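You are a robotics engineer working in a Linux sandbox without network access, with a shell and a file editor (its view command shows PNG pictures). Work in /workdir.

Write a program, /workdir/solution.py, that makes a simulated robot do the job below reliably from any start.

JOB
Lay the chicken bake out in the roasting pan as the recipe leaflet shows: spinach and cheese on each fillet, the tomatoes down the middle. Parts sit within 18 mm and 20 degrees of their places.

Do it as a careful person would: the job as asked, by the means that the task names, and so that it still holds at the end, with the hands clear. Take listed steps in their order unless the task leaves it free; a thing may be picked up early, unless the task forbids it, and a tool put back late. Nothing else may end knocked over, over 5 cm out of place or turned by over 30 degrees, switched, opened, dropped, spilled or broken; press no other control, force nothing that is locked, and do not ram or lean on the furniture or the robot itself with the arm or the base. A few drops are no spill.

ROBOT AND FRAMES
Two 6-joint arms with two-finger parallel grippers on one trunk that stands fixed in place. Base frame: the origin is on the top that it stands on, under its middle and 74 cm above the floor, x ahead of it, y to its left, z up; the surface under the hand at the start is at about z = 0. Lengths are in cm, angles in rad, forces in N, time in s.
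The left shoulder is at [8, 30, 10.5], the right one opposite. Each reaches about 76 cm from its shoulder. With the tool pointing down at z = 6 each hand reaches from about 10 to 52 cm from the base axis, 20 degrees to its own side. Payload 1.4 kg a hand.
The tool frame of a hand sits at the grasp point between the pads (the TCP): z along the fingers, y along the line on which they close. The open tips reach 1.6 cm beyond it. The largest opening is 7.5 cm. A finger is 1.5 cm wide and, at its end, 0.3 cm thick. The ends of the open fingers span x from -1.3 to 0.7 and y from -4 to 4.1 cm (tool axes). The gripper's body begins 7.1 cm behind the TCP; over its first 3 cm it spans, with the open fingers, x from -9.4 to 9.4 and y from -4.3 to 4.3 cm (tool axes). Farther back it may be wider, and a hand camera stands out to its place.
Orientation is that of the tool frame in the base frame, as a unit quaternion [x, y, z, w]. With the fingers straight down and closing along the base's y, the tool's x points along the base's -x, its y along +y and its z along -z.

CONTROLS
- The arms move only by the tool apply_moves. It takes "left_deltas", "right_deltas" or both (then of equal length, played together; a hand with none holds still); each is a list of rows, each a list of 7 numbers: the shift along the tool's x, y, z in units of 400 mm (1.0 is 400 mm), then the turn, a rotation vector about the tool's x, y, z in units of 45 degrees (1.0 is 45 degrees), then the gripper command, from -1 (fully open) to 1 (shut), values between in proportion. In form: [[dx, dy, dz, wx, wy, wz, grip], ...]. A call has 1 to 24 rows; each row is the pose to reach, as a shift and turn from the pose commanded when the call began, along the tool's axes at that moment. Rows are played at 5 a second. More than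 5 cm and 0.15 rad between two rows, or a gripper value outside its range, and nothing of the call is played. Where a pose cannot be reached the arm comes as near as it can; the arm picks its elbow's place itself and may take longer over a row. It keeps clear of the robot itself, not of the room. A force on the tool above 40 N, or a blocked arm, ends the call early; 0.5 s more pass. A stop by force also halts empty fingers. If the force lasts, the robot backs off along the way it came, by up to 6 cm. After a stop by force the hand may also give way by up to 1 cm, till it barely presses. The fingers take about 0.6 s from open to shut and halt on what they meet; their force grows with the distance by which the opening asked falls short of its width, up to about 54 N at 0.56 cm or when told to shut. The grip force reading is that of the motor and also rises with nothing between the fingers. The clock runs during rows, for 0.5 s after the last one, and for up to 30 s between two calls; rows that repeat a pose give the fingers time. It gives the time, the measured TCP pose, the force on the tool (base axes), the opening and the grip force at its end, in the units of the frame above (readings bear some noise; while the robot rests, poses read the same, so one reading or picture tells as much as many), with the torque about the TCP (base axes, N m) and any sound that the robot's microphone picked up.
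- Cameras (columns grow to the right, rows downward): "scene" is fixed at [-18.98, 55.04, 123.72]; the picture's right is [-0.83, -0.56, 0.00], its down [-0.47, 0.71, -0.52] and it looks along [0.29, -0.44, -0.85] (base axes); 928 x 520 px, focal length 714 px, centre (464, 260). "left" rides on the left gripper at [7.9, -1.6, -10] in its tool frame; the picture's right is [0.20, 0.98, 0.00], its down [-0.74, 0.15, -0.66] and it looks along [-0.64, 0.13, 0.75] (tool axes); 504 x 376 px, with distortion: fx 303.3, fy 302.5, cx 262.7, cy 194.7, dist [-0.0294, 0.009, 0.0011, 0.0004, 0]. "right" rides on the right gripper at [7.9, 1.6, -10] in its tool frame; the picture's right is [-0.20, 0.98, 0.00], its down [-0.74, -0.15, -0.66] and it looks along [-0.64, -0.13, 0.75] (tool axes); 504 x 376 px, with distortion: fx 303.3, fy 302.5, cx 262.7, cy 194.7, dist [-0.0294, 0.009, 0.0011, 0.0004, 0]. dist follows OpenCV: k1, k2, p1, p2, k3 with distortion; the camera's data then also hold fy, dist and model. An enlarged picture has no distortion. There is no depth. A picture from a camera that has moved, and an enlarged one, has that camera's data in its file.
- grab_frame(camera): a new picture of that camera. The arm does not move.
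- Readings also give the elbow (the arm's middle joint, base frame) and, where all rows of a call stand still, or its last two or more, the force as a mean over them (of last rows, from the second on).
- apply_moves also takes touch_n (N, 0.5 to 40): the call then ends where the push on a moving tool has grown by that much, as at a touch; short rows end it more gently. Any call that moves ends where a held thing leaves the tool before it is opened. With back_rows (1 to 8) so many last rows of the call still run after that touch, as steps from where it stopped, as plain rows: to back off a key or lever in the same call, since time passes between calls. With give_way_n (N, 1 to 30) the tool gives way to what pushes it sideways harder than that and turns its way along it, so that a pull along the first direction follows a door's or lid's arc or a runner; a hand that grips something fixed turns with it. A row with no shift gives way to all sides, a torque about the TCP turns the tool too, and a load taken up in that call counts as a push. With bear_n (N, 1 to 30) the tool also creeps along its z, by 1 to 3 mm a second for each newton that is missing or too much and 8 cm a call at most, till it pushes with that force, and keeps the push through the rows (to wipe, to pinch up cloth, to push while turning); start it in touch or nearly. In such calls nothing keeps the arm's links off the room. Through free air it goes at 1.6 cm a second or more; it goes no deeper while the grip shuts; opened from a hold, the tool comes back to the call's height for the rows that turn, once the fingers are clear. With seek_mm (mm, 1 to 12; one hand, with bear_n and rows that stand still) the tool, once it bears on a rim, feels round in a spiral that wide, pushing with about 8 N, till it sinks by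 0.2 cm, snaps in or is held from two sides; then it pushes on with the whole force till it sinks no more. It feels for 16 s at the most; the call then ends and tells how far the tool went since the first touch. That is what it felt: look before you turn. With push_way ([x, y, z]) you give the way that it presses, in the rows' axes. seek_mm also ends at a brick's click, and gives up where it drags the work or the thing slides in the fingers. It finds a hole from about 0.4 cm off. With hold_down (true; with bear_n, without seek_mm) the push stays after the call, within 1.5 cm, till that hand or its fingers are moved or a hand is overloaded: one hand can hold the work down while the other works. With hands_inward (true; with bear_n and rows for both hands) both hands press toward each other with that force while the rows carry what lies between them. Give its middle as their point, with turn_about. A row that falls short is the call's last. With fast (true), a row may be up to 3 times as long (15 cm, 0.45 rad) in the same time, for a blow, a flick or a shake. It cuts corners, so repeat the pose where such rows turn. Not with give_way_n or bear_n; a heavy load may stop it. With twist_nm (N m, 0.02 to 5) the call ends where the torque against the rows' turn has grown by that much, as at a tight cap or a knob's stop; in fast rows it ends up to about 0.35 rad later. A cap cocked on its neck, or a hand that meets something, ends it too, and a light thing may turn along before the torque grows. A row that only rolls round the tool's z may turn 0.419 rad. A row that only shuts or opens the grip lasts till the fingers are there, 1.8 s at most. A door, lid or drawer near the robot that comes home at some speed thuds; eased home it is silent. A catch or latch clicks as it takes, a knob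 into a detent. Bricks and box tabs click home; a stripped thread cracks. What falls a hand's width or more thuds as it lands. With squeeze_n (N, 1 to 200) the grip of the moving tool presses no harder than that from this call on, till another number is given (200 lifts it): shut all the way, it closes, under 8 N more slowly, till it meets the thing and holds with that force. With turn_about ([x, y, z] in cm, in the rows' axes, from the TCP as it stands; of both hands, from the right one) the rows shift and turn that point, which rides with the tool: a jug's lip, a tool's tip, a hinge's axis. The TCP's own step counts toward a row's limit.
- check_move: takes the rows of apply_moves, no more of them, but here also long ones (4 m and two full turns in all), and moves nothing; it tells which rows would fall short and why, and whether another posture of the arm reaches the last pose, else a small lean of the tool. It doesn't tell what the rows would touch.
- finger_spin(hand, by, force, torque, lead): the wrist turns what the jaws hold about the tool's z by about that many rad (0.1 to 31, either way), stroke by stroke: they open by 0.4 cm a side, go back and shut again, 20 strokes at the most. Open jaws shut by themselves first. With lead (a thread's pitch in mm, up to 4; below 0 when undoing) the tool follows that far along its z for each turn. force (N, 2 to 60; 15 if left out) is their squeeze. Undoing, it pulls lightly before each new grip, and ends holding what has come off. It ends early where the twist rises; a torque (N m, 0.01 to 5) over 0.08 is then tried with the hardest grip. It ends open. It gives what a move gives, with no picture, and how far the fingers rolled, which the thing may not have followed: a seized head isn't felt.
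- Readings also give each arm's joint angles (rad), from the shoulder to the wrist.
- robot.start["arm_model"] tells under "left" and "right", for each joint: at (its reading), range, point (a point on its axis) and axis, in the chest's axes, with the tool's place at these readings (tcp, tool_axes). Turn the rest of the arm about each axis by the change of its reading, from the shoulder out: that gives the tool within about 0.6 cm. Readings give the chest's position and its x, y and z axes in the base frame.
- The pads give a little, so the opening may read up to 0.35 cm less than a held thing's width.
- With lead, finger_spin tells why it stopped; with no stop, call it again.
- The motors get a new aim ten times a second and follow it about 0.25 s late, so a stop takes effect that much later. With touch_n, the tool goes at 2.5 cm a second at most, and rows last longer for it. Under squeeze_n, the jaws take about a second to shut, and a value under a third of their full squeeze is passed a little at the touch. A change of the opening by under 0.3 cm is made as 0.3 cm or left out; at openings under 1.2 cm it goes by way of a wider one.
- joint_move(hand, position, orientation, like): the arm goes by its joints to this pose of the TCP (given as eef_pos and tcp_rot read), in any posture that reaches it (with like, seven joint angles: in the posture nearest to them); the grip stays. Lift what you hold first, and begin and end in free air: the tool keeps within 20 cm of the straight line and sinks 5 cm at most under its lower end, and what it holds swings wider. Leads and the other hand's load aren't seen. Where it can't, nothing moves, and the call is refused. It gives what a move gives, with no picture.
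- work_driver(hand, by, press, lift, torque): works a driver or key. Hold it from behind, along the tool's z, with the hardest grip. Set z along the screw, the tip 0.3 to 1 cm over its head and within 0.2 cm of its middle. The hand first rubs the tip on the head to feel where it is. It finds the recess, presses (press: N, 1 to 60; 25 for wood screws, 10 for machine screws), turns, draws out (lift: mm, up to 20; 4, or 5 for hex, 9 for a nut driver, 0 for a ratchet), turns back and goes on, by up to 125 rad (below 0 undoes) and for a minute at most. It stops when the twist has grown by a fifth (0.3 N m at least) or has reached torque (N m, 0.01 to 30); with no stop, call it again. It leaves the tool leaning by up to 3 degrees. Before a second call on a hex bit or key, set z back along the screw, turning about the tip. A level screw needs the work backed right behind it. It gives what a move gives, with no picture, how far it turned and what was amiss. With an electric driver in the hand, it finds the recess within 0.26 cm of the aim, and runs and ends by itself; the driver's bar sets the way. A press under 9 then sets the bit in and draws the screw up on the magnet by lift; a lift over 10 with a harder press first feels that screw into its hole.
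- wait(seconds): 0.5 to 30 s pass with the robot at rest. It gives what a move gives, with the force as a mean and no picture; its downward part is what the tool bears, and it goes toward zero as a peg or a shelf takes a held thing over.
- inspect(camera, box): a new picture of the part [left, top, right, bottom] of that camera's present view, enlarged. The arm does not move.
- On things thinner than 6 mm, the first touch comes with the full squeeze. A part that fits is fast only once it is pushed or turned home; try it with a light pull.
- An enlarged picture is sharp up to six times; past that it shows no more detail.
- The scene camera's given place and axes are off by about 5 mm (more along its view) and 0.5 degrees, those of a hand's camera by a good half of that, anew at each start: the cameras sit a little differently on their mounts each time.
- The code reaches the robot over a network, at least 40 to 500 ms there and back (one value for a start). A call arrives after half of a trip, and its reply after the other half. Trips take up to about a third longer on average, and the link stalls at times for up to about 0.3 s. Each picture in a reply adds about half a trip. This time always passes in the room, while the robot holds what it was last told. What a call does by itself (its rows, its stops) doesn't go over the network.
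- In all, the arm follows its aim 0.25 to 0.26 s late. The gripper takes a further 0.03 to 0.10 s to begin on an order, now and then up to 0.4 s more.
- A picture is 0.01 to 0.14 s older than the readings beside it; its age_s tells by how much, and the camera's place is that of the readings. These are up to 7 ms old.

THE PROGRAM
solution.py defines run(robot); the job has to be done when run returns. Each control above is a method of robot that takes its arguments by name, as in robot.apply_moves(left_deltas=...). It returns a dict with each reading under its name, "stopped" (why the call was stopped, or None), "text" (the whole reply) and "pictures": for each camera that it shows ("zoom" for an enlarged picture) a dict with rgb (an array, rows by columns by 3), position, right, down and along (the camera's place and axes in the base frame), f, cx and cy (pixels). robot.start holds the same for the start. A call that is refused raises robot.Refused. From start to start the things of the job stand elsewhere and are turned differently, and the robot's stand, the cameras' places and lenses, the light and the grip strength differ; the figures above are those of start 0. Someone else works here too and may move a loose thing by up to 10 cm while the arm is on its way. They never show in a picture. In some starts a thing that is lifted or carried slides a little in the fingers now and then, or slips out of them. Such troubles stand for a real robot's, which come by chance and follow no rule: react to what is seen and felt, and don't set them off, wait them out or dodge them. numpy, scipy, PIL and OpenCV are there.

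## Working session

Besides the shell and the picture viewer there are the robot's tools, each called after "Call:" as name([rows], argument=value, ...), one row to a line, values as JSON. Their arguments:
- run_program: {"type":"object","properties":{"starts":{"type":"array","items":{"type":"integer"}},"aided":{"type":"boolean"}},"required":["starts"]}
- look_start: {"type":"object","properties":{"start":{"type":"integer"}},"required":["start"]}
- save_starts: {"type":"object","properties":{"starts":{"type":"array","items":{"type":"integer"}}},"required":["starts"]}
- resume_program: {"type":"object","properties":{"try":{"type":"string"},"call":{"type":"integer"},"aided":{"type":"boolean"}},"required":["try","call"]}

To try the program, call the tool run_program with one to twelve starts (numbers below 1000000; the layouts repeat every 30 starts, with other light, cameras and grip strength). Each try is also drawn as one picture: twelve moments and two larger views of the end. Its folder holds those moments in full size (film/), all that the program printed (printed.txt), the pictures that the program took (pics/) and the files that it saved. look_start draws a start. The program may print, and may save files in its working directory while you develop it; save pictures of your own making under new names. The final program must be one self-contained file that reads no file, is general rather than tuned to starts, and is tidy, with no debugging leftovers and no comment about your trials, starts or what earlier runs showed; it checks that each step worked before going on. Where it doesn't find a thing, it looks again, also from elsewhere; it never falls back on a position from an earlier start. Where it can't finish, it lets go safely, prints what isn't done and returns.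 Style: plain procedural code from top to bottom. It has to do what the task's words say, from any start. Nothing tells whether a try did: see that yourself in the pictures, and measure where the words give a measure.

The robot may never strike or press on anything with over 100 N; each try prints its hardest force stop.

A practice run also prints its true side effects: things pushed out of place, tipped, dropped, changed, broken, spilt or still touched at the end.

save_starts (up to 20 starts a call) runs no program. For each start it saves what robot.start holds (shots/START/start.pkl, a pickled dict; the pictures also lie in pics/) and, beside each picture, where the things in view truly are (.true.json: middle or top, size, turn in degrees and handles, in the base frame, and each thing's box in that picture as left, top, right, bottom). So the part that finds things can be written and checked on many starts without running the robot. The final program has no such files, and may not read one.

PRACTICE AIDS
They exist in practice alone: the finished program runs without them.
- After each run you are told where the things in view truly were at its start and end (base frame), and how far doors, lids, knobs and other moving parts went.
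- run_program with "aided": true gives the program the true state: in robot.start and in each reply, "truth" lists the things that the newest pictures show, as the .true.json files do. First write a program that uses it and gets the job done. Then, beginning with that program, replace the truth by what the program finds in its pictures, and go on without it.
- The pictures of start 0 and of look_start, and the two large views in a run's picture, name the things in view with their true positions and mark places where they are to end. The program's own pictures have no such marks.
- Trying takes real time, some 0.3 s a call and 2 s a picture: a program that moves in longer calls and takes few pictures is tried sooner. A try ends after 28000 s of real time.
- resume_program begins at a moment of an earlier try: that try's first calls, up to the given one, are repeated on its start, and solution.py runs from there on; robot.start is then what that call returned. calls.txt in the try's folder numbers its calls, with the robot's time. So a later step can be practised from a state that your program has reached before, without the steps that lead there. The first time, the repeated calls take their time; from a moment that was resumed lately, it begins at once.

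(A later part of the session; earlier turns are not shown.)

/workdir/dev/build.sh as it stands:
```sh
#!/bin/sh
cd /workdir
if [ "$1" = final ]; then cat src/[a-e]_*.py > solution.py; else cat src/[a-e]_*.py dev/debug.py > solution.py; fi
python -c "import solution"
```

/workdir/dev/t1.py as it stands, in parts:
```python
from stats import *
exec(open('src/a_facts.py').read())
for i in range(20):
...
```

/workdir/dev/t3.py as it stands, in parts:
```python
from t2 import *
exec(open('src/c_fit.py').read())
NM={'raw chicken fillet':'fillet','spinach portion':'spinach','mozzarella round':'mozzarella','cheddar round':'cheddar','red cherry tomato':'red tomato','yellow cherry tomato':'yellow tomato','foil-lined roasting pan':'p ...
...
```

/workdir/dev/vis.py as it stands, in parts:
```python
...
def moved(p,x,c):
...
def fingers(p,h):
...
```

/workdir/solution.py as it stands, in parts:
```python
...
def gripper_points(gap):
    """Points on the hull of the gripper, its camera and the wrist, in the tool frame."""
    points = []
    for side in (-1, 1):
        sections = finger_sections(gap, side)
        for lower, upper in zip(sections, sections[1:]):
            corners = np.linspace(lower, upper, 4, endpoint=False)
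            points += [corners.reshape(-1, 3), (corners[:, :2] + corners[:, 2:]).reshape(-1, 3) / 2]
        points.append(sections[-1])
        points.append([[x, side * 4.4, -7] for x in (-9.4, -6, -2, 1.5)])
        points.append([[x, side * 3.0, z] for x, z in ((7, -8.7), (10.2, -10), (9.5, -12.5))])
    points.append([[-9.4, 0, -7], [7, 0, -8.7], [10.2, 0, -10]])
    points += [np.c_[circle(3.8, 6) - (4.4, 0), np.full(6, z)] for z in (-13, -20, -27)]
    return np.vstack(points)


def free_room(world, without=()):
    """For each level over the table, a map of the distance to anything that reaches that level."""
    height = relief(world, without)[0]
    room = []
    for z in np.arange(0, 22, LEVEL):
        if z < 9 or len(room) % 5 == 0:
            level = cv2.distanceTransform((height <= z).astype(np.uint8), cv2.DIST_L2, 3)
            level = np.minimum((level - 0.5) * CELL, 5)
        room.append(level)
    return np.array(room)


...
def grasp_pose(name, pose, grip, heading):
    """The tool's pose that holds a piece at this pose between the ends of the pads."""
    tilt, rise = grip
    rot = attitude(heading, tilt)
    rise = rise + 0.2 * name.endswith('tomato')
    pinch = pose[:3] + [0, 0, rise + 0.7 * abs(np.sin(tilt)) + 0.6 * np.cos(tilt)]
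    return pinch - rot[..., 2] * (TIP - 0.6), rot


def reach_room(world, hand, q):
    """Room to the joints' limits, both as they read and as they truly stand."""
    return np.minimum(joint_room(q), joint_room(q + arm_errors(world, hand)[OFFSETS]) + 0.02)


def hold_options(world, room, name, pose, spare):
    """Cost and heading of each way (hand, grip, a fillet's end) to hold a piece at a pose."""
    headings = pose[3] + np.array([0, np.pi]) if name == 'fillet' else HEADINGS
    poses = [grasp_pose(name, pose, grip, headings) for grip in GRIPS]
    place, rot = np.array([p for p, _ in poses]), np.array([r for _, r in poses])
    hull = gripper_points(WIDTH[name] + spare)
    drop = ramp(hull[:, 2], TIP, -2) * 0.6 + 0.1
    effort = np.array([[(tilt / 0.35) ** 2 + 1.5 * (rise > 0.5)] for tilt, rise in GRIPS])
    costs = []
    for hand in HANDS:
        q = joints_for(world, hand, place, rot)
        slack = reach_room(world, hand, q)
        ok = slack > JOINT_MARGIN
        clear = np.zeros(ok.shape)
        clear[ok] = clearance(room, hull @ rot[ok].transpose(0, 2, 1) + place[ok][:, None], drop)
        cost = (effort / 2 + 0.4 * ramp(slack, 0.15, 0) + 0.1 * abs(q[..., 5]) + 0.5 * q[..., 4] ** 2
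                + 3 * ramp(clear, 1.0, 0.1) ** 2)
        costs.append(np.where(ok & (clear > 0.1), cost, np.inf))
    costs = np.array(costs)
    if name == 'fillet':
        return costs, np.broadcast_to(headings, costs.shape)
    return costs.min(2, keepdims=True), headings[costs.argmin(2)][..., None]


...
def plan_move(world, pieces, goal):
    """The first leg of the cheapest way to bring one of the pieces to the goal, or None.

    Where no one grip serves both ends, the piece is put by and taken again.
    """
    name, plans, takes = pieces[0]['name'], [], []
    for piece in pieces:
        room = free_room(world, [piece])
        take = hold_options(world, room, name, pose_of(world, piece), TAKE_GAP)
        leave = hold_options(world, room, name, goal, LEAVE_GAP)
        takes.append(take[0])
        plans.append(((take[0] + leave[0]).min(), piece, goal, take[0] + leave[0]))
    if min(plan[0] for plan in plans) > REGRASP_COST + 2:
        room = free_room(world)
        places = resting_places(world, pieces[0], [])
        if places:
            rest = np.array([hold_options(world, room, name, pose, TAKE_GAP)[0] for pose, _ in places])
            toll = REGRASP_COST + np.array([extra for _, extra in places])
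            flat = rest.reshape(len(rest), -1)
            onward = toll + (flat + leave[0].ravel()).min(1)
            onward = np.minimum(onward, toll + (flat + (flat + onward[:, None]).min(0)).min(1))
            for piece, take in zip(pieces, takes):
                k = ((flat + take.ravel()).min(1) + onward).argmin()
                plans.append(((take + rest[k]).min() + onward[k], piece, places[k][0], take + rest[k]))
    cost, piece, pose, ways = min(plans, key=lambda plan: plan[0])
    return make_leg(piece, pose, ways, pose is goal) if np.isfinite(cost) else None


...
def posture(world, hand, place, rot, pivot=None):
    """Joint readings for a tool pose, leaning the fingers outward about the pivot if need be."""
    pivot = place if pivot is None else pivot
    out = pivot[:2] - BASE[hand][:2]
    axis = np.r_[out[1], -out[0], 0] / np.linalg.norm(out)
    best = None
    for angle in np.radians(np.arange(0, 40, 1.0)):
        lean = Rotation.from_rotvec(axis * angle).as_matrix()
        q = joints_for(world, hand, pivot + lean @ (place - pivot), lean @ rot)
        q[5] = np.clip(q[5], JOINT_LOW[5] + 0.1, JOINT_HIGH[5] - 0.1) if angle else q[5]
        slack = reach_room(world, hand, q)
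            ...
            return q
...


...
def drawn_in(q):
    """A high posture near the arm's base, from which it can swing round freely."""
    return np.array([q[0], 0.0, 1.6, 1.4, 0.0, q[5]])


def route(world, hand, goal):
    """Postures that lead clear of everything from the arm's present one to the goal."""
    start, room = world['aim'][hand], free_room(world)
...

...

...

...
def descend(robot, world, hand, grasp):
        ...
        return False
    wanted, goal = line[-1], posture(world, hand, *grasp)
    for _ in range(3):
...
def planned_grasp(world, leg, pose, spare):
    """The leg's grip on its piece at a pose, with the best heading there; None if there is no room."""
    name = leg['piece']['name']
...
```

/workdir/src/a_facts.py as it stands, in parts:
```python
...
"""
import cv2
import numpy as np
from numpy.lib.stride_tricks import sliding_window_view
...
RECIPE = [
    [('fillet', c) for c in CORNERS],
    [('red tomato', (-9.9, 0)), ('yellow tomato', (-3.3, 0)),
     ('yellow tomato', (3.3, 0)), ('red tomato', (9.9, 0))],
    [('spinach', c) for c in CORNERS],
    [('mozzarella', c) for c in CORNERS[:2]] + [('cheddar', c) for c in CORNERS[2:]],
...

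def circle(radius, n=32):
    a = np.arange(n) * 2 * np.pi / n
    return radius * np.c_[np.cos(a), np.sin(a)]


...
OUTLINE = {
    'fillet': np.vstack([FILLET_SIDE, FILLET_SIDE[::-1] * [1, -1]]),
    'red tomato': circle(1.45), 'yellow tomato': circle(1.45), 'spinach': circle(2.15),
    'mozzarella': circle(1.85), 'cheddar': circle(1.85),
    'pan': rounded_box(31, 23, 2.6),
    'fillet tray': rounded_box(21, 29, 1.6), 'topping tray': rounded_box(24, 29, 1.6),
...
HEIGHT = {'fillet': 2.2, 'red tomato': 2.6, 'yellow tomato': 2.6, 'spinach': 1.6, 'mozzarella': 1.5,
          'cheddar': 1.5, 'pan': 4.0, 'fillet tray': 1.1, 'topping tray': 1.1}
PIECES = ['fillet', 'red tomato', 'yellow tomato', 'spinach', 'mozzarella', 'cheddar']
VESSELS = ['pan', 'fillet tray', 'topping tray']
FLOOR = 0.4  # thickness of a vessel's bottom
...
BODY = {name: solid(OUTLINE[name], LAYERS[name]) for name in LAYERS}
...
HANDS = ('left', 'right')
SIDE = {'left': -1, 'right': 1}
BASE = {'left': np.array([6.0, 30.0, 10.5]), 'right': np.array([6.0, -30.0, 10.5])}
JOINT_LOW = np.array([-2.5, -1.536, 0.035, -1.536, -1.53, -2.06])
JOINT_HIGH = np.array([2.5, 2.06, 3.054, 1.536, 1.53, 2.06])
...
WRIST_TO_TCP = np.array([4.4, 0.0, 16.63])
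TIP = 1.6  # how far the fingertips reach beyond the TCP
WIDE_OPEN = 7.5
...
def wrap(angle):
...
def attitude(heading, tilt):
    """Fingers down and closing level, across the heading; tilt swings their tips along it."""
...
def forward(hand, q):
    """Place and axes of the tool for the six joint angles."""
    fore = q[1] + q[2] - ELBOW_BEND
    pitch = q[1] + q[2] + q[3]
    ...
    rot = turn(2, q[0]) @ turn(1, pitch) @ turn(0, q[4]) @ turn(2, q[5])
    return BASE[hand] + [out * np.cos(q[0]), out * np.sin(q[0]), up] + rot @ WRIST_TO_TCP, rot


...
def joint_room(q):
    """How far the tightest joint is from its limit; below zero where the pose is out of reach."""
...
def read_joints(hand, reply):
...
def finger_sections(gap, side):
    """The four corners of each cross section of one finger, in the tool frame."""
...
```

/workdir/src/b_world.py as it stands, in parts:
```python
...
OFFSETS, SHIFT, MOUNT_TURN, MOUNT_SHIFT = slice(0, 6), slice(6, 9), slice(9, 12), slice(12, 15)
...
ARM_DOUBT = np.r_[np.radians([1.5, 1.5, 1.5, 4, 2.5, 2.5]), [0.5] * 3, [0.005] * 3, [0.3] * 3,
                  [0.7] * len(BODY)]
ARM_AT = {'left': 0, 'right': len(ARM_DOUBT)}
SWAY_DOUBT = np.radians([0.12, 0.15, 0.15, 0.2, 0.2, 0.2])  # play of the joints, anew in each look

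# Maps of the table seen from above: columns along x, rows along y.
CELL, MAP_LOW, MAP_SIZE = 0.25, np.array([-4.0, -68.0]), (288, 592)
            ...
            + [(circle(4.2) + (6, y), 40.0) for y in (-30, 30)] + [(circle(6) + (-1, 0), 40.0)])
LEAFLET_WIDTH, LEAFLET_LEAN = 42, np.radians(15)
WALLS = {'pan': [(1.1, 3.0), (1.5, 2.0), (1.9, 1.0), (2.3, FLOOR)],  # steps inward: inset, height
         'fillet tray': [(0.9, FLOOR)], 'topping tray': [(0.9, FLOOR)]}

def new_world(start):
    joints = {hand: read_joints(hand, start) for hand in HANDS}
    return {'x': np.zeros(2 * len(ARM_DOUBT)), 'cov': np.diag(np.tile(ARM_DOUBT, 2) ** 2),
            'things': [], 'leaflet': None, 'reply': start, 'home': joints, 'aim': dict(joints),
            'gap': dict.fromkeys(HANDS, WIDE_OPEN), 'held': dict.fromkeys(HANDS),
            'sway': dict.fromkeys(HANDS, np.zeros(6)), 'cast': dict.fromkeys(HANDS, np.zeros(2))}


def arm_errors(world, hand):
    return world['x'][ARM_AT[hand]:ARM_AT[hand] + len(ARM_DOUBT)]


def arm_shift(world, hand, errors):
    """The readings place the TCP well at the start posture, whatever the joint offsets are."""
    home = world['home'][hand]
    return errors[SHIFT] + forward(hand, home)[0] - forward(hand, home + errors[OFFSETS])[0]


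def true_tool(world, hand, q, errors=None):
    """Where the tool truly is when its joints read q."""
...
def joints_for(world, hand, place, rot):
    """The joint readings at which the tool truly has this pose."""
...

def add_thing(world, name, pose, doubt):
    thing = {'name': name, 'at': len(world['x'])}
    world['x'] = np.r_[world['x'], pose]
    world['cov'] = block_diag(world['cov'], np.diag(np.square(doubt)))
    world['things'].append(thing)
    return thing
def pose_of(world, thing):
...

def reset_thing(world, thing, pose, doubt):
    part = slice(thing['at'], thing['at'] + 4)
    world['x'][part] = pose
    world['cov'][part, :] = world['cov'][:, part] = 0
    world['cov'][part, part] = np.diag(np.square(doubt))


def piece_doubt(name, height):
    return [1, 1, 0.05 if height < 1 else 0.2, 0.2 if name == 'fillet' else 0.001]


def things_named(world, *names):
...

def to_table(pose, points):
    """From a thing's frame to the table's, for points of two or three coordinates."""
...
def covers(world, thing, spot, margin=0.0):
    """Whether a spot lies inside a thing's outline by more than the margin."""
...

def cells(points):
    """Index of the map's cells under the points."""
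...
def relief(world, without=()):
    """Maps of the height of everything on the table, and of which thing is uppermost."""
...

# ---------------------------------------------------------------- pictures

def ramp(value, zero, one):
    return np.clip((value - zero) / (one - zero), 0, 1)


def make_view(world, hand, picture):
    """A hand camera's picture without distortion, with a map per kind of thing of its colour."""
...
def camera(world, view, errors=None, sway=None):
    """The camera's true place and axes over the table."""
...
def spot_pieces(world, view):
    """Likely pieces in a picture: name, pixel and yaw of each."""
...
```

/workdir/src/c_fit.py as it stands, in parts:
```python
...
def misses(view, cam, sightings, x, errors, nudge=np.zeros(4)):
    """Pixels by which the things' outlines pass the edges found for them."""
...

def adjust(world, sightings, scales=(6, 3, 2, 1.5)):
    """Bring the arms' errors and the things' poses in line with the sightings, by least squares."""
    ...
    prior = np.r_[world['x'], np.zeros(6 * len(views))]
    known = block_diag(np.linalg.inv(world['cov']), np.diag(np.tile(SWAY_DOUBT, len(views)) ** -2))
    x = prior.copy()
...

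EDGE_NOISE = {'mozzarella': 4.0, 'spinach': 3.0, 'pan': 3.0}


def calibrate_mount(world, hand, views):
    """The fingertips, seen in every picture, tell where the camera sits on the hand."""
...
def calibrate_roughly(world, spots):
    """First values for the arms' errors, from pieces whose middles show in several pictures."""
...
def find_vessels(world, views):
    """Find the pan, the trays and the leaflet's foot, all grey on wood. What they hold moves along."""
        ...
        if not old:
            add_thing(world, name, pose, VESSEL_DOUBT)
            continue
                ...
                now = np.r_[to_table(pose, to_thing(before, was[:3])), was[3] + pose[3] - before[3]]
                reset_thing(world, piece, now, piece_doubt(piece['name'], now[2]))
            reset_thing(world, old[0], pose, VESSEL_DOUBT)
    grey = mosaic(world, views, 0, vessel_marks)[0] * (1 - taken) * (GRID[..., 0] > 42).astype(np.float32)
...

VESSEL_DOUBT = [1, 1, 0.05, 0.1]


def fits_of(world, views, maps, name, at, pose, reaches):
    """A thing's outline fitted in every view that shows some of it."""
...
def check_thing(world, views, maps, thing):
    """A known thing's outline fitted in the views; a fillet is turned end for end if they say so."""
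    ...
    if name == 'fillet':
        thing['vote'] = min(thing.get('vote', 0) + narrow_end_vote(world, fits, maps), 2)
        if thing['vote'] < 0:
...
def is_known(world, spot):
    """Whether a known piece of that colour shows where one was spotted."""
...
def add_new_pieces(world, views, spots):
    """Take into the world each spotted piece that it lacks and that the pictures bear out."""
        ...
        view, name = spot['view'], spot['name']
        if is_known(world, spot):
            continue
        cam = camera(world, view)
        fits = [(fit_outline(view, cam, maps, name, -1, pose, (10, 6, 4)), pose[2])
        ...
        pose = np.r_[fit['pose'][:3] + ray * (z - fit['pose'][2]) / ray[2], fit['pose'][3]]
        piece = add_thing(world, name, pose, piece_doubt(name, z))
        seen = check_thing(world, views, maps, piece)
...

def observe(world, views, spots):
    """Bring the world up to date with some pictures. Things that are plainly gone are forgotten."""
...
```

```bash
cd /workdir && cp -r src src_v1 && python - <<'E'
import re
def sub(f,a,b,n=1):
    s=open(f).read(); assert s.count(a)>=1,(f,a); open(f,'w').write(s.replace(a,b) if n==0 else s.replace(a,b,n))
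A='src/a_facts.py'
sub(A,'''    """Place and axes of the tool for the six joint angles."""
''','''    """Place and axes of the tool for the six joint angles, or for a stack of postures."""
    q = np.moveaxis(q, -1, 0)
''')
sub(A,'''    return BASE[hand] + [out * np.cos(q[0]), out * np.sin(q[0]), up] + rot @ WRIST_TO_TCP, rot
''','''    wrist = np.stack([out * np.cos(q[0]), out * np.sin(q[0]), up], -1)
    return BASE[hand] + wrist + rot @ WRIST_TO_TCP, rot
''')
sub(A,''']


def circle''',''']
PLACES = [place for step in RECIPE for place in step]
NEEDED = Counter(name for name, _ in PLACES)
UNDER = {'spinach': 'fillet', 'mozzarella': 'spinach', 'cheddar': 'spinach'}


def circle''')
sub(A,'import cv2\n','from collections import Counter\n\nimport cv2\n')
B='src/b_world.py'
sub(B,'''anew in each look
''','''anew in each look
VESSEL_DOUBT = [1, 1, 0.05, 0.1]
''')
sub(B,'np.radians(15)','np.radians(22)')
sub(B,'''    return {'x': np.zeros(2 * len(ARM_DOUBT)), 'cov': np.diag(np.tile(ARM_DOUBT, 2) ** 2),
            'things': [], 'leaflet': None, 'reply': start, 'home': joints, 'aim': dict(joints),
            'gap': dict.fromkeys(HANDS, WIDE_OPEN), 'held': dict.fromkeys(HANDS),
            'sway': dict.fromkeys(HANDS, np.zeros(6)), 'cast': dict.fromkeys(HANDS, np.zeros(2))}
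''','''    return {
        'x': np.zeros(2 * len(ARM_DOUBT)), 'cov': np.diag(np.tile(ARM_DOUBT, 2) ** 2),
        'things': [], 'leaflet': None,
        'reply': start, 'home': joints,
        'aim': dict(joints),  # the posture last commanded
        'adrift': dict.fromkeys(HANDS, False),  # whether a stop has left that posture in doubt
        'gap': dict.fromkeys(HANDS, WIDE_OPEN), 'held': dict.fromkeys(HANDS),
        'sway': dict.fromkeys(HANDS, np.zeros(6)),
        'cast': dict.fromkeys(HANDS, np.zeros(2)),  # each camera's colour cast
        'stale': True,  # whether a survey is due
        'surveys': 0, 'idle': 0,  # surveys in all, and since a piece was last touched
        'counted': 0,  # pieces found in the last survey
        'attempts': Counter(), 'passed': set(),  # by place of the recipe
    }
''')
sub(B,'''def piece_doubt(name, height):
    return [1, 1, 0.05 if height < 1 else 0.2, 0.2 if name == 'fillet' else 0.001]
''','''def fresh_doubt(name, height):
    if name in VESSELS:
        return VESSEL_DOUBT
    return [1, 1, 0.05 if height < 1 else 0.2, 0.2 if name == 'fillet' else 0.001]
''')
sub(B,'''def add_thing(world, name, pose, doubt):
    thing = {'name': name, 'at': len(world['x'])}
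    world['x'] = np.r_[world['x'], pose]
    world['cov'] = block_diag(world['cov'], np.diag(np.square(doubt)))
''','''def add_thing(world, name, pose, doubt=None):
    thing = {'name': name, 'at': len(world['x']), 'seen': 0, 'missed': 0, 'vote': 0}
    world['x'] = np.r_[world['x'], pose]
    world['cov'] = block_diag(world['cov'], np.diag(np.square(doubt or fresh_doubt(name, pose[2]))))
''')
sub(B,'''def reset_thing(world, thing, pose, doubt):
    part = slice(thing['at'], thing['at'] + 4)
    world['x'][part] = pose
    world['cov'][part, :] = world['cov'][:, part] = 0
    world['cov'][part, part] = np.diag(np.square(doubt))
''','''def reset_thing(world, thing, pose):
    """Put a thing at a pose that the next pictures are free to correct."""
    part = slice(thing['at'], thing['at'] + 4)
    world['x'][part] = pose
    world['cov'][part, :] = world['cov'][:, part] = 0
    world['cov'][part, part] = np.diag(np.square(fresh_doubt(thing['name'], pose[2])))
''')
sub(B,'''def cells(points):''','''def load_on(world, piece):
    """The pieces that lie on a piece."""
    level = pose_of(world, piece)[2] + 0.6 * HEIGHT[piece['name']]
    return [other for other in things_named(world, *PIECES)
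            if pose_of(world, other)[2] > level and covers(world, piece, pose_of(world, other), -1.0)]


def cells(points):''')
C='src/c_fit.py'
sub(C,'''EDGE_NOISE = {'mozzarella': 4.0, 'spinach': 3.0, 'pan': 3.0}


''','')
sub(C,'''VESSEL_DOUBT = [1, 1, 0.05, 0.1]


''','')
sub(C,'''pictures

def silhouette''','''pictures

EDGE_NOISE = {'mozzarella': 4.0, 'spinach': 3.0, 'pan': 3.0}  # pixels, where it is not 2


def silhouette''')
sub(C,'def adjust(world, sightings, scales=(6, 3, 2, 1.5)):','def adjust(world, sightings, scales=(6, 3, 2, 1.5), sway=SWAY_DOUBT):')
sub(C,'np.tile(SWAY_DOUBT, len(views))','np.tile(sway, len(views))')
sub(C,"add_thing(world, name, pose, VESSEL_DOUBT)","add_thing(world, name, pose)")
sub(C,"reset_thing(world, piece, now, piece_doubt(piece['name'], now[2]))","reset_thing(world, piece, now)")
sub(C,"reset_thing(world, old[0], pose, VESSEL_DOUBT)","reset_thing(world, old[0], pose)")
sub(C,"add_thing(world, name, pose, piece_doubt(name, z))","add_thing(world, name, pose)")
sub(C,"thing.get('vote', 0)","thing['vote']")
sub(C,'''        if is_known(world, spot):
            continue
''','''        if is_known(world, spot) or (name == 'mozzarella' and count_pieces(world, name) >= NEEDED[name]):
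            continue
''')
sub(B,'''def to_table(''','''def count_pieces(world, *names):
    """How many such pieces are known, on the table or in a hand."""
    return sum(thing['name'] in names for thing in [*world['things'], *world['held'].values()] if thing)


def to_table(''')
s=open(C).read();s=s[:s.index('def observe(')]+'''def check_things(world, views):
    """Sightings of the known things. A piece that is plainly gone is forgotten, unless it is covered."""
    maps, sightings = relief(world), []
    for thing in sorted(world['things'], key=lambda t: -pose_of(world, t)[2]):
        covered = thing['name'] in PIECES and load_on(world, thing)
        if covered and thing['name'] != 'fillet':
            continue
        seen = check_thing(world, views, maps, thing)
        if thing['name'] in PIECES and not covered and thing['missed'] > thing['seen']:
            world['things'].remove(thing)
        else:
            sightings += seen
    return sightings


def observe_table(world, views):
    """Bring the world up to date with pictures of the whole table."""
    spots = [spot for view in views for spot in spot_pieces(world, view)]
    if not world['things']:
        calibrate_roughly(world, spots)
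    for thing in world['things']:
        reset_thing(world, thing, pose_of(world, thing))
    find_vessels(world, views)
    adjust(world, check_things(world, views) + add_new_pieces(world, views, spots))


def observe_near(world, view):
    """Bring the world up to date with one picture. False if it shows that a vessel has been moved."""
    hand, maps = view['hand'], relief(world)
    own = ARM_AT[hand] + np.arange(9)
    world['cov'][own, own] += (0.03 * ARM_DOUBT[:9]) ** 2
    rough = [fit for thing in world['things'] for fit in
             fits_of(world, [view], maps, thing['name'], thing['at'], pose_of(world, thing), (20, 10, 5))]
    adjust(dict(world, cov=world['cov'] * 1e-3), list(filter(is_seen, rough)), (12, 6, 3, 2), 3 * SWAY_DOUBT)
    sightings, cam = check_things(world, [view]), camera(world, view)
    in_place = not any(vessel['missed'] for vessel in things_named(world, *VESSELS))
    for fit in sightings:
        thing = next(thing for thing in world['things'] if thing['at'] == fit['at'])
        pixels = abs(misses(view, cam, [fit], world['x'], arm_errors(world, hand))).mean()
        off = pixels * np.linalg.norm(to_table(fit['pose'], fit['local']) - cam[0], axis=1).mean() / view['lens'][0, 0]
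        if thing['name'] in VESSELS:
            in_place &= off < 0.5
        elif off > 0.25:
            reset_thing(world, thing, pose_of(world, thing))
    if in_place:
        adjust(world, sightings + add_new_pieces(world, [view], spot_pieces(world, view)))
    world['sway'][hand] = view['sway']
    return in_place
'''
open(C,'w').write(s)
E
cat > src/d_plan.py <<'E'
# ---------------------------------------------------------------- planning grasps and ways

# A grip is a tilt of the fingers and a height of their tips over the piece's underside. A piece
# stays level only if it is set down with the grip with which it was taken.
TILTS = np.radians(np.arange(-30, 31, 5))
GRIPS = [(tilt, rise) for rise in (0.3, 0.9) for tilt in TILTS]
HEADINGS = np.radians(np.arange(-180, 180, 12))
WIDTH = {name: 2 * OUTLINE[name][:, 1].max() for name in PIECES}
SPARE = 1.0  # least opening beyond a piece's width
JOINT_MARGIN = 0.04
LEVEL = 0.2  # spacing of the maps of free room
REGRASP_COST = 3.0


def gripper_points(gap):
    """Points on the hull of the gripper, its camera and the wrist, in the tool frame."""
    points = []
    for side in (-1, 1):
        sections = finger_sections(gap, side)
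        for lower, upper in zip(sections, sections[1:]):
            corners = np.linspace(lower, upper, 4, endpoint=False)
            points += [corners.reshape(-1, 3), (corners[:, :2] + corners[:, 2:]).reshape(-1, 3) / 2]
        points.append(sections[-1])
        points.append([[x, side * 4.4, -7] for x in (-9.4, -6, -2, 1.5)])
        points.append([[x, side * 3.0, z] for x, z in ((7, -8.7), (10.2, -10), (9.5, -12.5))])
    points.append([[-9.4, 0, -7], [7, 0, -8.7], [10.2, 0, -10]])
    points += [np.c_[circle(3.8, 6) - (4.4, 0), np.full(6, z)] for z in (-13, -20, -27)]
    return np.vstack(points)


def free_room(world, without=()):
    """For each level over the table, a map of the distance to anything that reaches that level."""
    height = relief(world, without)[0]
    room = []
    for z in np.arange(0, 22, LEVEL):
        if z < 9 or len(room) % 5 == 0:
            level = cv2.distanceTransform((height <= z).astype(np.uint8), cv2.DIST_L2, 3)
            level = np.minimum((level - 0.5) * CELL, 5)
        room.append(level)
    return np.array(room)


def clearance(room, hull, place, rot, drop):
    """Least sideways distance from a hull to anything, at each tool pose, were it lower by the drop."""
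    points = hull @ np.swapaxes(rot, -1, -2) + place[..., None, :]
    level = np.clip(np.rint((points[..., 2] - drop) / LEVEL).astype(int), 0, len(room) - 1)
    return room[(level, *cells(points))].min(-1)


def grasp_clearance(room, gap, place, rot):
    hull = gripper_points(gap)
    return clearance(room, hull, place, rot, 0.1 + 0.6 * ramp(hull[:, 2], TIP, -2))


def widest_gap(room, name, grasp):
    """An opening that leaves the fingers about as much room outside as toward the piece."""
    for spare in (2.4, 2.0, 1.6, 1.3):
        if grasp_clearance(room, WIDTH[name] + spare, *grasp) > spare / 2 - 0.3:
            return WIDTH[name] + spare
    return WIDTH[name] + SPARE


def grasp_pose(name, pose, grip, heading):
    """The tool's pose that holds a piece at this pose between the ends of the pads."""
    tilt, rise = grip
    rot = attitude(heading, tilt)
    rise = rise + 0.2 * name.endswith('tomato')
    pinch = pose[:3] + [0, 0, rise + 0.7 * abs(np.sin(tilt)) + 0.6 * np.cos(tilt)]
    return pinch - rot[..., 2] * (TIP - 0.6), rot


def reach_room(world, hand, q):
    """Room to the joints' limits, both as they read and as they truly stand."""
    return np.minimum(joint_room(q), joint_room(q + arm_errors(world, hand)[OFFSETS]) + 0.02)


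def hold_options(world, room, name, pose):
    """Cost and heading of each way (hand, grip, a fillet's end) to hold a piece at a pose."""
    headings = pose[3] + np.array([0, np.pi]) if name == 'fillet' else HEADINGS
    place, rot = map(np.array, zip(*[grasp_pose(name, pose, grip, headings) for grip in GRIPS]))
    effort = np.array([[0.5 * (tilt / 0.35) ** 2 + 0.75 * (rise > 0.5)] for tilt, rise in GRIPS])
    costs = []
    for hand in HANDS:
        q = joints_for(world, hand, place, rot)
        slack = reach_room(world, hand, q)
        ok = slack > JOINT_MARGIN
        clear = np.zeros(ok.shape)
        clear[ok] = grasp_clearance(room, WIDTH[name] + SPARE, place[ok], rot[ok])
        cost = (effort + 0.4 * ramp(slack, 0.15, 0) + ramp(q[..., 2], 1.0, 0.5) + 0.1 * abs(q[..., 5])
                + 0.5 * q[..., 4] ** 2 + 3 * ramp(clear, 1.1, 0.1) ** 2)
        costs.append(np.where(ok & (clear > 0.1), cost, np.inf))
    costs = np.array(costs)
    if name == 'fillet':
        return costs, np.broadcast_to(headings, costs.shape)
    return costs.min(2, keepdims=True), headings[costs.argmin(2)][..., None]


def planned_grasp(world, room, leg, pose):
    """The leg's grip on its piece at a pose, with the best heading there; None if there is no room."""
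    name, way = leg['piece']['name'], leg['way']
    costs, headings = hold_options(world, room, name, pose)
    return grasp_pose(name, pose, GRIPS[way[1]], headings[way]) if np.isfinite(costs[way]) else None


def footprint(name, pose, scale):
    """The map's cells under a piece at a pose."""
    return cells(to_table(pose, np.vstack([OUTLINE[name] * scale * part for part in (1, 0.7, 0.35)])))


def occupants(world, name, pose):
    """The things that are in the way of a piece at this pose."""
    height, owner = relief(world)
    under = footprint(name, pose, 0.9)
    return [thing for thing in world['things'] if thing['at'] in owner[under][height[under] > pose[2] + 0.6]]


def resting_places(world, name):
    """Free poses at which a piece may be put by for a while, each with a cost; its own tray is best."""
    height = relief(world)[0]
    free = cv2.distanceTransform((height < FLOOR + 0.2).astype(np.uint8), cv2.DIST_L2, 3) * CELL
    if name == 'fillet':
        tolls, step, yaws = {'fillet tray': 0, 'pan': 0}, 3.0, np.arange(8) * np.pi / 4
    else:
        tolls, step, yaws = {'topping tray': 0, 'pan': 2, 'fillet tray': 8}, 2.0, [0]
    places = []
    for vessel in things_named(world, *tolls):
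        base, half = pose_of(world, vessel), OUTLINE[vessel['name']].max(0) - 3
        for x, y, yaw in product(np.arange(-half[0], half[0], step), np.arange(-half[1], half[1], step), yaws):
            pose = np.r_[to_table(base, np.array([x, y])), FLOOR, base[3] + yaw]
            if free[footprint(name, pose, 1)].min() > 0.9:
                places.append((pose, tolls[vessel['name']]))
    return places


def make_leg(piece, pose, ways, place=None):
    """One pick and set-down of a piece; it ends at a place of the recipe if that is given."""
    way = np.unravel_index(ways.argmin(), ways.shape)
    return {'piece': piece, 'to': pose, 'way': way, 'hand': HANDS[way[0]], 'place': place}


def plan_move(world, pieces, goal, place):
    """The first leg of the cheapest way to bring one of the pieces to the goal, or None.

    Where no one grip serves both ends, the piece is put by, once or twice, and taken again.
    """
    name, plans, takes = place[0], [], []
    for piece in pieces:
        room = free_room(world, [piece])
        take = hold_options(world, room, name, pose_of(world, piece))[0]
        leave = hold_options(world, room, name, goal)[0]
        takes.append(take)
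        plans.append(((take + leave).min(), make_leg(piece, goal, take + leave, place)))
    rests = resting_places(world, name) if min(cost for cost, _ in plans) > REGRASP_COST + 2 else []
    if rests:
        room = free_room(world)
        rest = np.array([hold_options(world, room, name, pose)[0] for pose, _ in rests])
        toll, flat = REGRASP_COST + np.array([toll for _, toll in rests]), rest.reshape(len(rest), -1)
        onward = toll + (flat + leave.ravel()).min(1)
        onward = np.minimum(onward, toll + (flat + (flat + onward[:, None]).min(0)).min(1))
        for piece, take in zip(pieces, takes):
            total = (flat + take.ravel()).min(1) + onward
            k = total.argmin()
            plans.append((total[k], make_leg(piece, rests[k][0], take + rest[k])))
    cost, leg = min(plans, key=lambda plan: plan[0])
    return leg if np.isfinite(cost) else None


def plan_putting_by(world, name, take, room):
    """The best resting pose for a piece, given the cost of each way to hold it, and the ways there."""
    best = np.inf, None, None
    for pose, toll in resting_places(world, name):
        in_pan = any(covers(world, pan, pose) for pan in things_named(world, 'pan'))
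        ways = take + hold_options(world, room, name, pose)[0] + toll + 10 * in_pan
        if ways.min() < best[0]:
            best = ways.min(), pose, ways
    return best[1:]


def posture(world, hand, place, rot, pivot=None):
    """Joint readings for a tool pose, leaning the fingers outward about the pivot if need be."""
    pivot = place if pivot is None else pivot
    out = pivot[:2] - BASE[hand][:2]
    axis = np.r_[out[1], -out[0], 0] / np.linalg.norm(out)
    lean = Rotation.from_rotvec(np.radians(np.arange(40))[:, None] * axis).as_matrix()
    q = joints_for(world, hand, pivot + lean @ (place - pivot), lean @ rot)
    q[1:, 5] = np.clip(q[1:, 5], JOINT_LOW[5] + 0.1, JOINT_HIGH[5] - 0.1)
    best = q[np.minimum(reach_room(world, hand, q), JOINT_MARGIN / 2).argmax()]
    return np.clip(best, JOINT_LOW, JOINT_HIGH)


def joint_path(postures):
    """Closely spaced postures along straight lines in joint space."""
    return np.vstack([np.linspace(start, end, 60) for start, end in zip(postures, postures[1:])])


def drawn_in(q):
    """A high posture near the arm's base, from which it can swing round freely."""
    return np.array([q[0], 0.0, 1.6, 1.4, 0.0, q[5]])


def route(world, hand, goal):
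    """Postures that lead clear of everything from the arm's present one to the goal."""
    start, room = world['aim'][hand], free_room(world)
    hull = gripper_points(world['gap'][hand])
    if world['held'][hand]:
        hull = np.vstack([hull, world['held'][hand]['points']])

    def clear(q):
        return clearance(room, hull, *true_tool(world, hand, q), 0.8).min()

    def raised(q):
        place, rot = true_tool(world, hand, q)
        return posture(world, hand, place + [0, 0, 6], rot)

    needed = min(1.5, clear(start) - 0.2, clear(goal) - 0.2)
    middle = (start + goal) / 2
    for via in ([], [0.65 * middle + 0.35 * drawn_in(middle)], [drawn_in(middle)],
                [drawn_in(start), drawn_in(goal)]):
        if clear(joint_path([start, *via, goal])) >= needed:
            return [*via, goal]
    return [raised(start), drawn_in(start), drawn_in(goal), raised(goal), goal]


E
sed -i 's/^from collections import Counter$/from collections import Counter\nfrom itertools import product/' src/a_facts.py
cat > src/e_job.py <<'E'
# ---------------------------------------------------------------- moving and looking

SQUEEZE = 4.0  # N; soft food keeps a dent from about 7

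# Sweeps of the right arm, mirrored for the left: first joint in degrees, then the other five.
SWEEPS = [((-10, 15, 40, 65), (0.25, 1.5, 1.36, 0.0, 0.0)),
          ((70, 46, 22, -2, -26, -50), (-0.35, 1.55, 1.4, 0.25, -1.8)),
          ((-60, -35, -10, 15, 40, 65), (-0.35, 1.75, 1.4, -0.2, 1.35))]
PARKED = {hand: np.array([-SIDE[hand] * 1.0, -0.1, 1.7, 1.3, 0.0, 0.0]) for hand in HANDS}


def send(robot, world, hand, postures):
    """One call with a row for each posture. False if it was stopped."""
    origin, axes = forward(hand, world['aim'][hand])
    place, rot = forward(hand, np.array(postures))
    grip = 1.0 if world['held'][hand] else 1 - 2 * world['gap'][hand] / WIDE_OPEN
    rows = np.c_[(place - origin) @ axes / 40, Rotation.from_matrix(axes.T @ rot).as_rotvec() / (np.pi / 4),
                 np.full(len(place), grip)]
    world['reply'] = robot.apply_moves(**{hand + '_deltas': rows.tolist()}, squeeze_n=SQUEEZE)
    if world['reply']['stopped']:
        world['aim'][hand], world['adrift'][hand] = read_joints(hand, world['reply']), True
        return False
    world['aim'][hand] = postures[-1]
    return True


def play(robot, world, hand, postures, step=4.0):
    """Move the arm through the postures, easing in and out. False if it was stopped on the way."""
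    path = joint_path([world['aim'][hand], *postures])
    place, rot = forward(hand, path)
    shift = np.linalg.norm(np.diff(place, axis=0), axis=1)
    angle = Rotation.from_matrix(np.swapaxes(rot[:-1], 1, 2) @ rot[1:]).magnitude()
    rows = np.r_[0, np.cumsum(np.maximum(shift / step, angle / 0.13))]
    calls = int(rows[-1] / 14) + 1
    time = np.linspace(0, 1, int(1.5 * rows[-1] / calls) + 4)[1:]
    for k in range(calls):
        marks = (k + time ** 2 * (3 - 2 * time)) * rows[-1] / calls
        if not send(robot, world, hand, np.stack([np.interp(marks, rows, joint) for joint in path.T], 1)):
            return False
    return True


def settle(robot, world, hand):
    """Wait until the soft joints have stopped swinging."""
    for _ in range(6):
        before = read_joints(hand, world['reply'])
        world['reply'] = robot.wait(seconds=0.5)
        if abs(read_joints(hand, world['reply']) - before).max() < 0.0035:
            return


def regain_aim(robot, world, hand):
    """After a stop, command the present posture outright, so that rows again start from a known pose."""
    q = np.clip(world['aim'][hand], JOINT_LOW + JOINT_MARGIN, JOINT_HIGH - JOINT_MARGIN)
    place, rot = forward(hand, q)
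    try:
        world['reply'] = robot.joint_move(hand=hand, position=place.tolist(),
                                          orientation=Rotation.from_matrix(rot).as_quat().tolist(),
                                          like=list(world['reply'][hand + '_joint angles']))
    except robot.Refused:
        return
    world['aim'][hand], world['adrift'][hand] = q, False


def move_freely(robot, world, hand, goal):
    if world['adrift'][hand]:
        rise(robot, world, hand)
        regain_aim(robot, world, hand)
    return play(robot, world, hand, route(world, hand, goal))


def travel(robot, world, hand, goal):
    """Bring the arm through free air to a posture, with the other arm out of its way."""
    other = HANDS[1 - HANDS.index(hand)]
    if abs(world['aim'][other] - PARKED[other]).max() > 0.1:
        move_freely(robot, world, other, PARKED[other])
    return move_freely(robot, world, hand, goal)


def take_view(robot, world, hand):
    settle(robot, world, hand)
    if world['held'][hand] and not is_holding(world, hand):
        world['held'][hand] = None
        set_gap(robot, world, hand, WIDE_OPEN)
    return make_view(world, hand, robot.grab_frame(camera=hand)['pictures'][hand])


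def survey(robot, world):
    """Sweep both cameras over the table, each time from other angles, and find everything on it."""
    first, views = world['surveys'] == 0, []
    offset = (0, -10, 6, -5)[world['surveys'] % 4]
    for hand in HANDS:
        if first:
            play(robot, world, hand, [drawn_in(world['aim'][hand])])
        else:
            travel(robot, world, hand, drawn_in(world['aim'][hand]))
        world['gap'][hand] = WIDE_OPEN
        for angles, rest in SWEEPS:
            for angle in angles:
                q = np.r_[np.radians(angle + offset), rest] * [SIDE[hand], 1, 1, 1, SIDE[hand], SIDE[hand]]
                play(robot, world, hand, [q], 4.5)
                views.append(take_view(robot, world, hand))
        play(robot, world, hand, [PARKED[hand]], 4.5)
        if first:
            calibrate_mount(world, hand, [view for view in views if view['hand'] == hand])
    observe_table(world, views)
    world.update(stale=False, surveys=world['surveys'] + 1, idle=world['idle'] + 1,
                 counted=count_pieces(world, *PIECES), sway=dict.fromkeys(HANDS, np.zeros(6)))


def look(robot, world, hand):
    """Take a picture where the hand is. A survey is due if a vessel has moved or a piece is lost."""
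    in_place = observe_near(world, take_view(robot, world, hand))
    if count_pieces(world, *PIECES) < world['counted'] or not in_place:
        world['stale'] = world['idle'] < 3


def carry_level(world):
    """The height at which the fingertips pass over everything in the pan and on the trays."""
    return max([HEIGHT['pan'], *(pose_of(world, t)[2] + HEIGHT[t['name']] for t in world['things'])]) + 2.5


def look_at(robot, world, hand, grasp, farther=0.0):
    """Look at a grasp from back along its fingers. False if the arm did not get there."""
    place, rot = grasp
    tips = place + TIP * rot[:, 2]
    back = max(6.0, (carry_level(world) - tips[2]) / -rot[2, 2]) + farther
    for extra in np.arange(0, 10, 0.5):
        q = posture(world, hand, place - (back + extra) * rot[:, 2], rot, tips)
        at, axes = true_tool(world, hand, q)
        if (at + TIP * axes[:, 2])[2] > carry_level(world) - 0.2:
            break
    arrived = travel(robot, world, hand, q)
    look(robot, world, hand)
    return arrived


def plumb_line(world, hand, grasp, lowest):
    """Postures from the carrying level straight down to a little over a grasp."""
    place, rot = grasp
    top = max(carry_level(world) + TIP - place[2], 2.5)
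    return [posture(world, hand, place + [0, 0, z], rot) for z in np.linspace(top, lowest, 5)]


def descend(robot, world, hand, grasp):
    """Lower the tool onto a grasp, making up for what the soft joints fall short by. True if it got there."""
    line = plumb_line(world, hand, grasp, 1.2)
    if not (travel(robot, world, hand, line[0]) and play(robot, world, hand, line[1:], 1.2)):
        return False
    wanted, goal = line[-1], posture(world, hand, *grasp)
    target = forward(hand, goal)[0]
    for step in range(4):
        settle(robot, world, hand)
        q = read_joints(hand, world['reply'])
        miss = forward(hand, q)[0] - target
        aim = np.clip(world['aim'][hand] + goal - q + (goal - wanted) * 0, JOINT_LOW, JOINT_HIGH)
        close = np.linalg.norm(miss[:2]) < 0.2 and -0.12 < miss[2] < 0.2
        pressing = forward(hand, aim)[0][2] < target[2] - 0.7
        if close or pressing or step == 3:
            break
        if not play(robot, world, hand, [aim], 0.4):
            return False
    return np.linalg.norm(miss[:2]) < 0.6 and miss[2] < 0.7


def tool_now(world, hand):
    return true_tool(world, hand, read_joints(hand, world['reply']) + world['sway'][hand])


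def rise(robot, world, hand):
    """Lift the tool straight up to the carrying level."""
    place, rot = true_tool(world, hand, world['aim'][hand] + world['sway'][hand])
    return play(robot, world, hand, plumb_line(world, hand, (place, rot), 0.7)[::-1], 1.5)


# ---------------------------------------------------------------- the places in the pan

def nominal_pose(world, spot):
    pan = pose_of(world, things_named(world, 'pan')[0])
    return np.r_[to_table(pan, np.array(spot, float)), FLOOR, pan[3]]


def goal_pose(world, name, spot):
    """Where to set a piece down for a place of the recipe; None while what it lies on is missing."""
    if not things_named(world, 'pan'):
        return None
    pose = nominal_pose(world, spot)
    if name in UNDER:
        base = piece_at(world, UNDER[name], spot)
        if base is None:
            return None
        under = pose_of(world, base)
        pose[:3] = *(0.6 * under[:2] + 0.4 * pose[:2]), under[2] + HEIGHT[base['name']]
    return pose


def piece_at(world, name, spot):
    """The piece that sits well at a place of the recipe, or None. A new one has to sit more exactly."""
    goal = goal_pose(world, name, spot)
    strict = (name, spot) not in world['passed'] and world['attempts'][name, spot] < 3
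    distance, angle = (0.8, np.radians(10)) if strict else (1.45, np.radians(16))
    for piece in things_named(world, name) if goal is not None else []:
        pose = pose_of(world, piece)
        if (np.linalg.norm(pose[:2] - nominal_pose(world, spot)[:2]) < distance and abs(pose[2] - goal[2]) < 0.9
                and (name != 'fillet' or abs(wrap(pose[3] - goal[3])) < angle)):
            return piece
    return None


def open_places(world):
    """The places still empty in the first step of the recipe that has any."""
    world['passed'] = {place for place in PLACES if piece_at(world, *place)}
    steps = [[place for place in step if place not in world['passed']] for step in RECIPE]
    return next((step for step in steps if step), [])


def next_leg(world, places):
    """A leg toward one of the open places, or else one that clears the way; None if there is neither."""
    placed = [piece_at(world, *place) for place in PLACES]
    loose = [piece for piece in things_named(world, *PIECES) if piece not in placed]
    goals = [(place, goal_pose(world, *place)) for place in places]
    goals = [(place, goal, occupants(world, place[0], goal)) for place, goal in goals if goal is not None]
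    in_the_way = []
    for place, goal, there in sorted(goals, key=lambda g: -len(g[2])):
        pieces = [piece for piece in loose if piece['name'] == place[0]]
        ready = [piece for piece in pieces if not load_on(world, piece) and there in ([], [piece])]
        leg = plan_move(world, ready, goal, place) if ready else None
        if leg:
            return leg
        in_the_way += there
        for pose in [goal] + [pose_of(world, piece) for piece in pieces] if pieces else []:
            in_the_way += [other for other in loose
                           if other['name'] != place[0] and covers(world, other, pose, -6)]
    for piece in in_the_way:
        while piece['name'] in PIECES and load_on(world, piece):
            piece = load_on(world, piece)[0]
        if piece in loose:
            room = free_room(world, [piece])
            take = hold_options(world, room, piece['name'], pose_of(world, piece))[0]
            pose, ways = plan_putting_by(world, piece['name'], take, room)
            if pose is not None:
                return make_leg(piece, pose, ways)
    return None


# ---------------------------------------------------------------- picking and placing

def is_holding(world, hand):
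    held = world['held'][hand]
    return bool(held) and abs(world['reply'][hand + '_finger_gap'] - WIDTH[held['name']] + 0.15) < 0.8


def set_gap(robot, world, hand, gap):
    world['gap'][hand] = min(gap, WIDE_OPEN)
    send(robot, world, hand, [world['aim'][hand]] * 4)


def pick(robot, world, leg):
    """Look at the leg's piece, take it and lift it. True if the hand then holds it."""
    hand, piece = leg['hand'], leg['piece']
    name, pose = piece['name'], pose_of(world, piece)
    world['gap'][hand] = WIDE_OPEN
    grasp = planned_grasp(world, free_room(world, [piece]), leg, pose)
    for farther in (0, 4):
        if not look_at(robot, world, hand, grasp, farther) or world['stale'] or piece not in world['things']:
            return False
        if piece['seen']:
            break
    turned, pose = abs(wrap(pose_of(world, piece)[3] - pose[3])) > 1, pose_of(world, piece)
    room = free_room(world, [piece])
    grasp = planned_grasp(world, room, leg, pose)
    if grasp is None or turned or load_on(world, piece):
        return False
    set_gap(robot, world, hand, widest_gap(room, name, grasp))
    world['idle'] = 0
    if descend(robot, world, hand, grasp):
        place, rot = tool_now(world, hand)
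        world['held'][hand] = {'name': name, 'points': (to_table(pose, BODY[name]) - place) @ rot}
        send(robot, world, hand, [world['aim'][hand]] * 8)
    if not is_holding(world, hand):
        world['held'][hand], world['stale'] = None, True
        set_gap(robot, world, hand, world['gap'][hand])
        rise(robot, world, hand)
        return False
    world['things'].remove(piece)
    leg['from'] = pose, grasp
    rise(robot, world, hand)
    return True


def landing(world, leg):
    """Pose and grasp at which to set the held piece down: the leg's end, or else where there is room."""
    name, room = leg['piece']['name'], free_room(world)
    pose = goal_pose(world, *leg['place']) if leg['place'] else leg['to']
    if pose is None or occupants(world, name, pose) or not planned_grasp(world, room, leg, pose):
        take = np.full((len(HANDS), len(GRIPS), 1 + (name == 'fillet')), np.inf)
        take[leg['way']] = 0
        pose = plan_putting_by(world, name, take, room)[0]
    return leg['from'] if pose is None else (pose, planned_grasp(world, room, leg, pose))


def put_down(robot, world, leg):
    """Carry the held piece to the leg's end, set it down and look at it there."""
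    hand, piece = leg['hand'], leg['piece']
    world['attempts'][leg['place']] += 1
    for tries_left in reversed(range(5)):
        if world['stale']:
            survey(robot, world)
        before, grasp = landing(world, leg)
        if is_holding(world, hand):
            look_at(robot, world, hand, grasp)
        if not is_holding(world, hand):
            rise(robot, world, hand)
            look(robot, world, hand)
            return
        pose, grasp = landing(world, leg)
        if tries_left and (world['stale'] or np.linalg.norm(pose[:2] - before[:2]) > 3):
            continue
        if descend(robot, world, hand, (grasp[0] + [0, 0, 0.15], grasp[1])) or not tries_left:
            break
        rise(robot, world, hand)
    world['held'][hand], world['idle'] = None, 0
    set_gap(robot, world, hand, widest_gap(free_room(world), piece['name'], grasp))
    world['things'].append(piece)
    reset_thing(world, piece, pose)
    rise(robot, world, hand)
    world['gap'][hand] = WIDE_OPEN
    for farther in (0, 4):
        look_at(robot, world, hand, grasp, farther)
        if piece['seen'] or piece not in world['things']:
            break


# ---------------------------------------------------------------- the job

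def lay_out(robot, world):
    """Fill the recipe's places step by step, until a survey of the table finds them all right."""
    for _ in range(70):
        if world['stale']:
            survey(robot, world)
        places = open_places(world)
        leg = next_leg(world, places)
        if leg:
            if pick(robot, world, leg):
                put_down(robot, world, leg)
        elif world['idle'] >= (4 if places else 1):
            return
        else:
            world['stale'] = True


def run(robot):
    world = new_world(robot.start)
    lay_out(robot, world)
    for hand in HANDS:
        travel(robot, world, hand, PARKED[hand])
    undone = [f'{name} at {spot}' for name, spot in PLACES if not piece_at(world, name, spot)]
    print('Not done: ' + ', '.join(undone) if undone else 'The chicken bake is laid out.')
E
sed -i 's/ + goal - q + (goal - wanted) \* 0, / + goal - q, /; s/    wanted, goal = line\[-1\], posture(world, hand, \*grasp)/    goal = posture(world, hand, *grasp)/' src/e_job.py
cat > dev/debug.py <<'E'


# ======== development tracing (not part of the final program)
import pickle as _pk, time as _tm
np.set_printoptions(precision=2, suppress=True, linewidth=200)
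_NM={'raw chicken fillet':'fillet','spinach portion':'spinach','mozzarella round':'mozzarella','cheddar round':'cheddar','red cherry tomato':'red tomato','yellow cherry tomato':'yellow tomato','foil-lined roasting pan':'pan','steel tray':'topping tray','white tray':'fillet tray'}
_LOG = []; _OUT = []; _EV = Counter(); _S = {}
def _p(*a): _OUT.append(' '.join(map(str, a)))
class _Spy:
    def __init__(s, r): s.r = r; s.start = r.start; s.Refused = r.Refused; s.n = 0; s.truth = None; s.truths = []
    def __getattr__(s, k):
        def call(**kw):
            s.n += 1
            try: out = getattr(s.r, k)(**kw)
            except s.Refused as e:
                _p('  !! refused', s.n + 0, k, e); _EV['refused'] += 1; s.n -= 1; raise
            keep = dict(out)
            if 'pictures' in out: keep['pictures'] = {c: dict(p, rgb=cv2.imencode('.png', p['rgb'])[1]) for c, p in out['pictures'].items()}
            if k == 'grab_frame' and out.get('truth'): s.truth = out['truth']; s.truths.append(out['truth'])
            _LOG.append((k, kw, keep))
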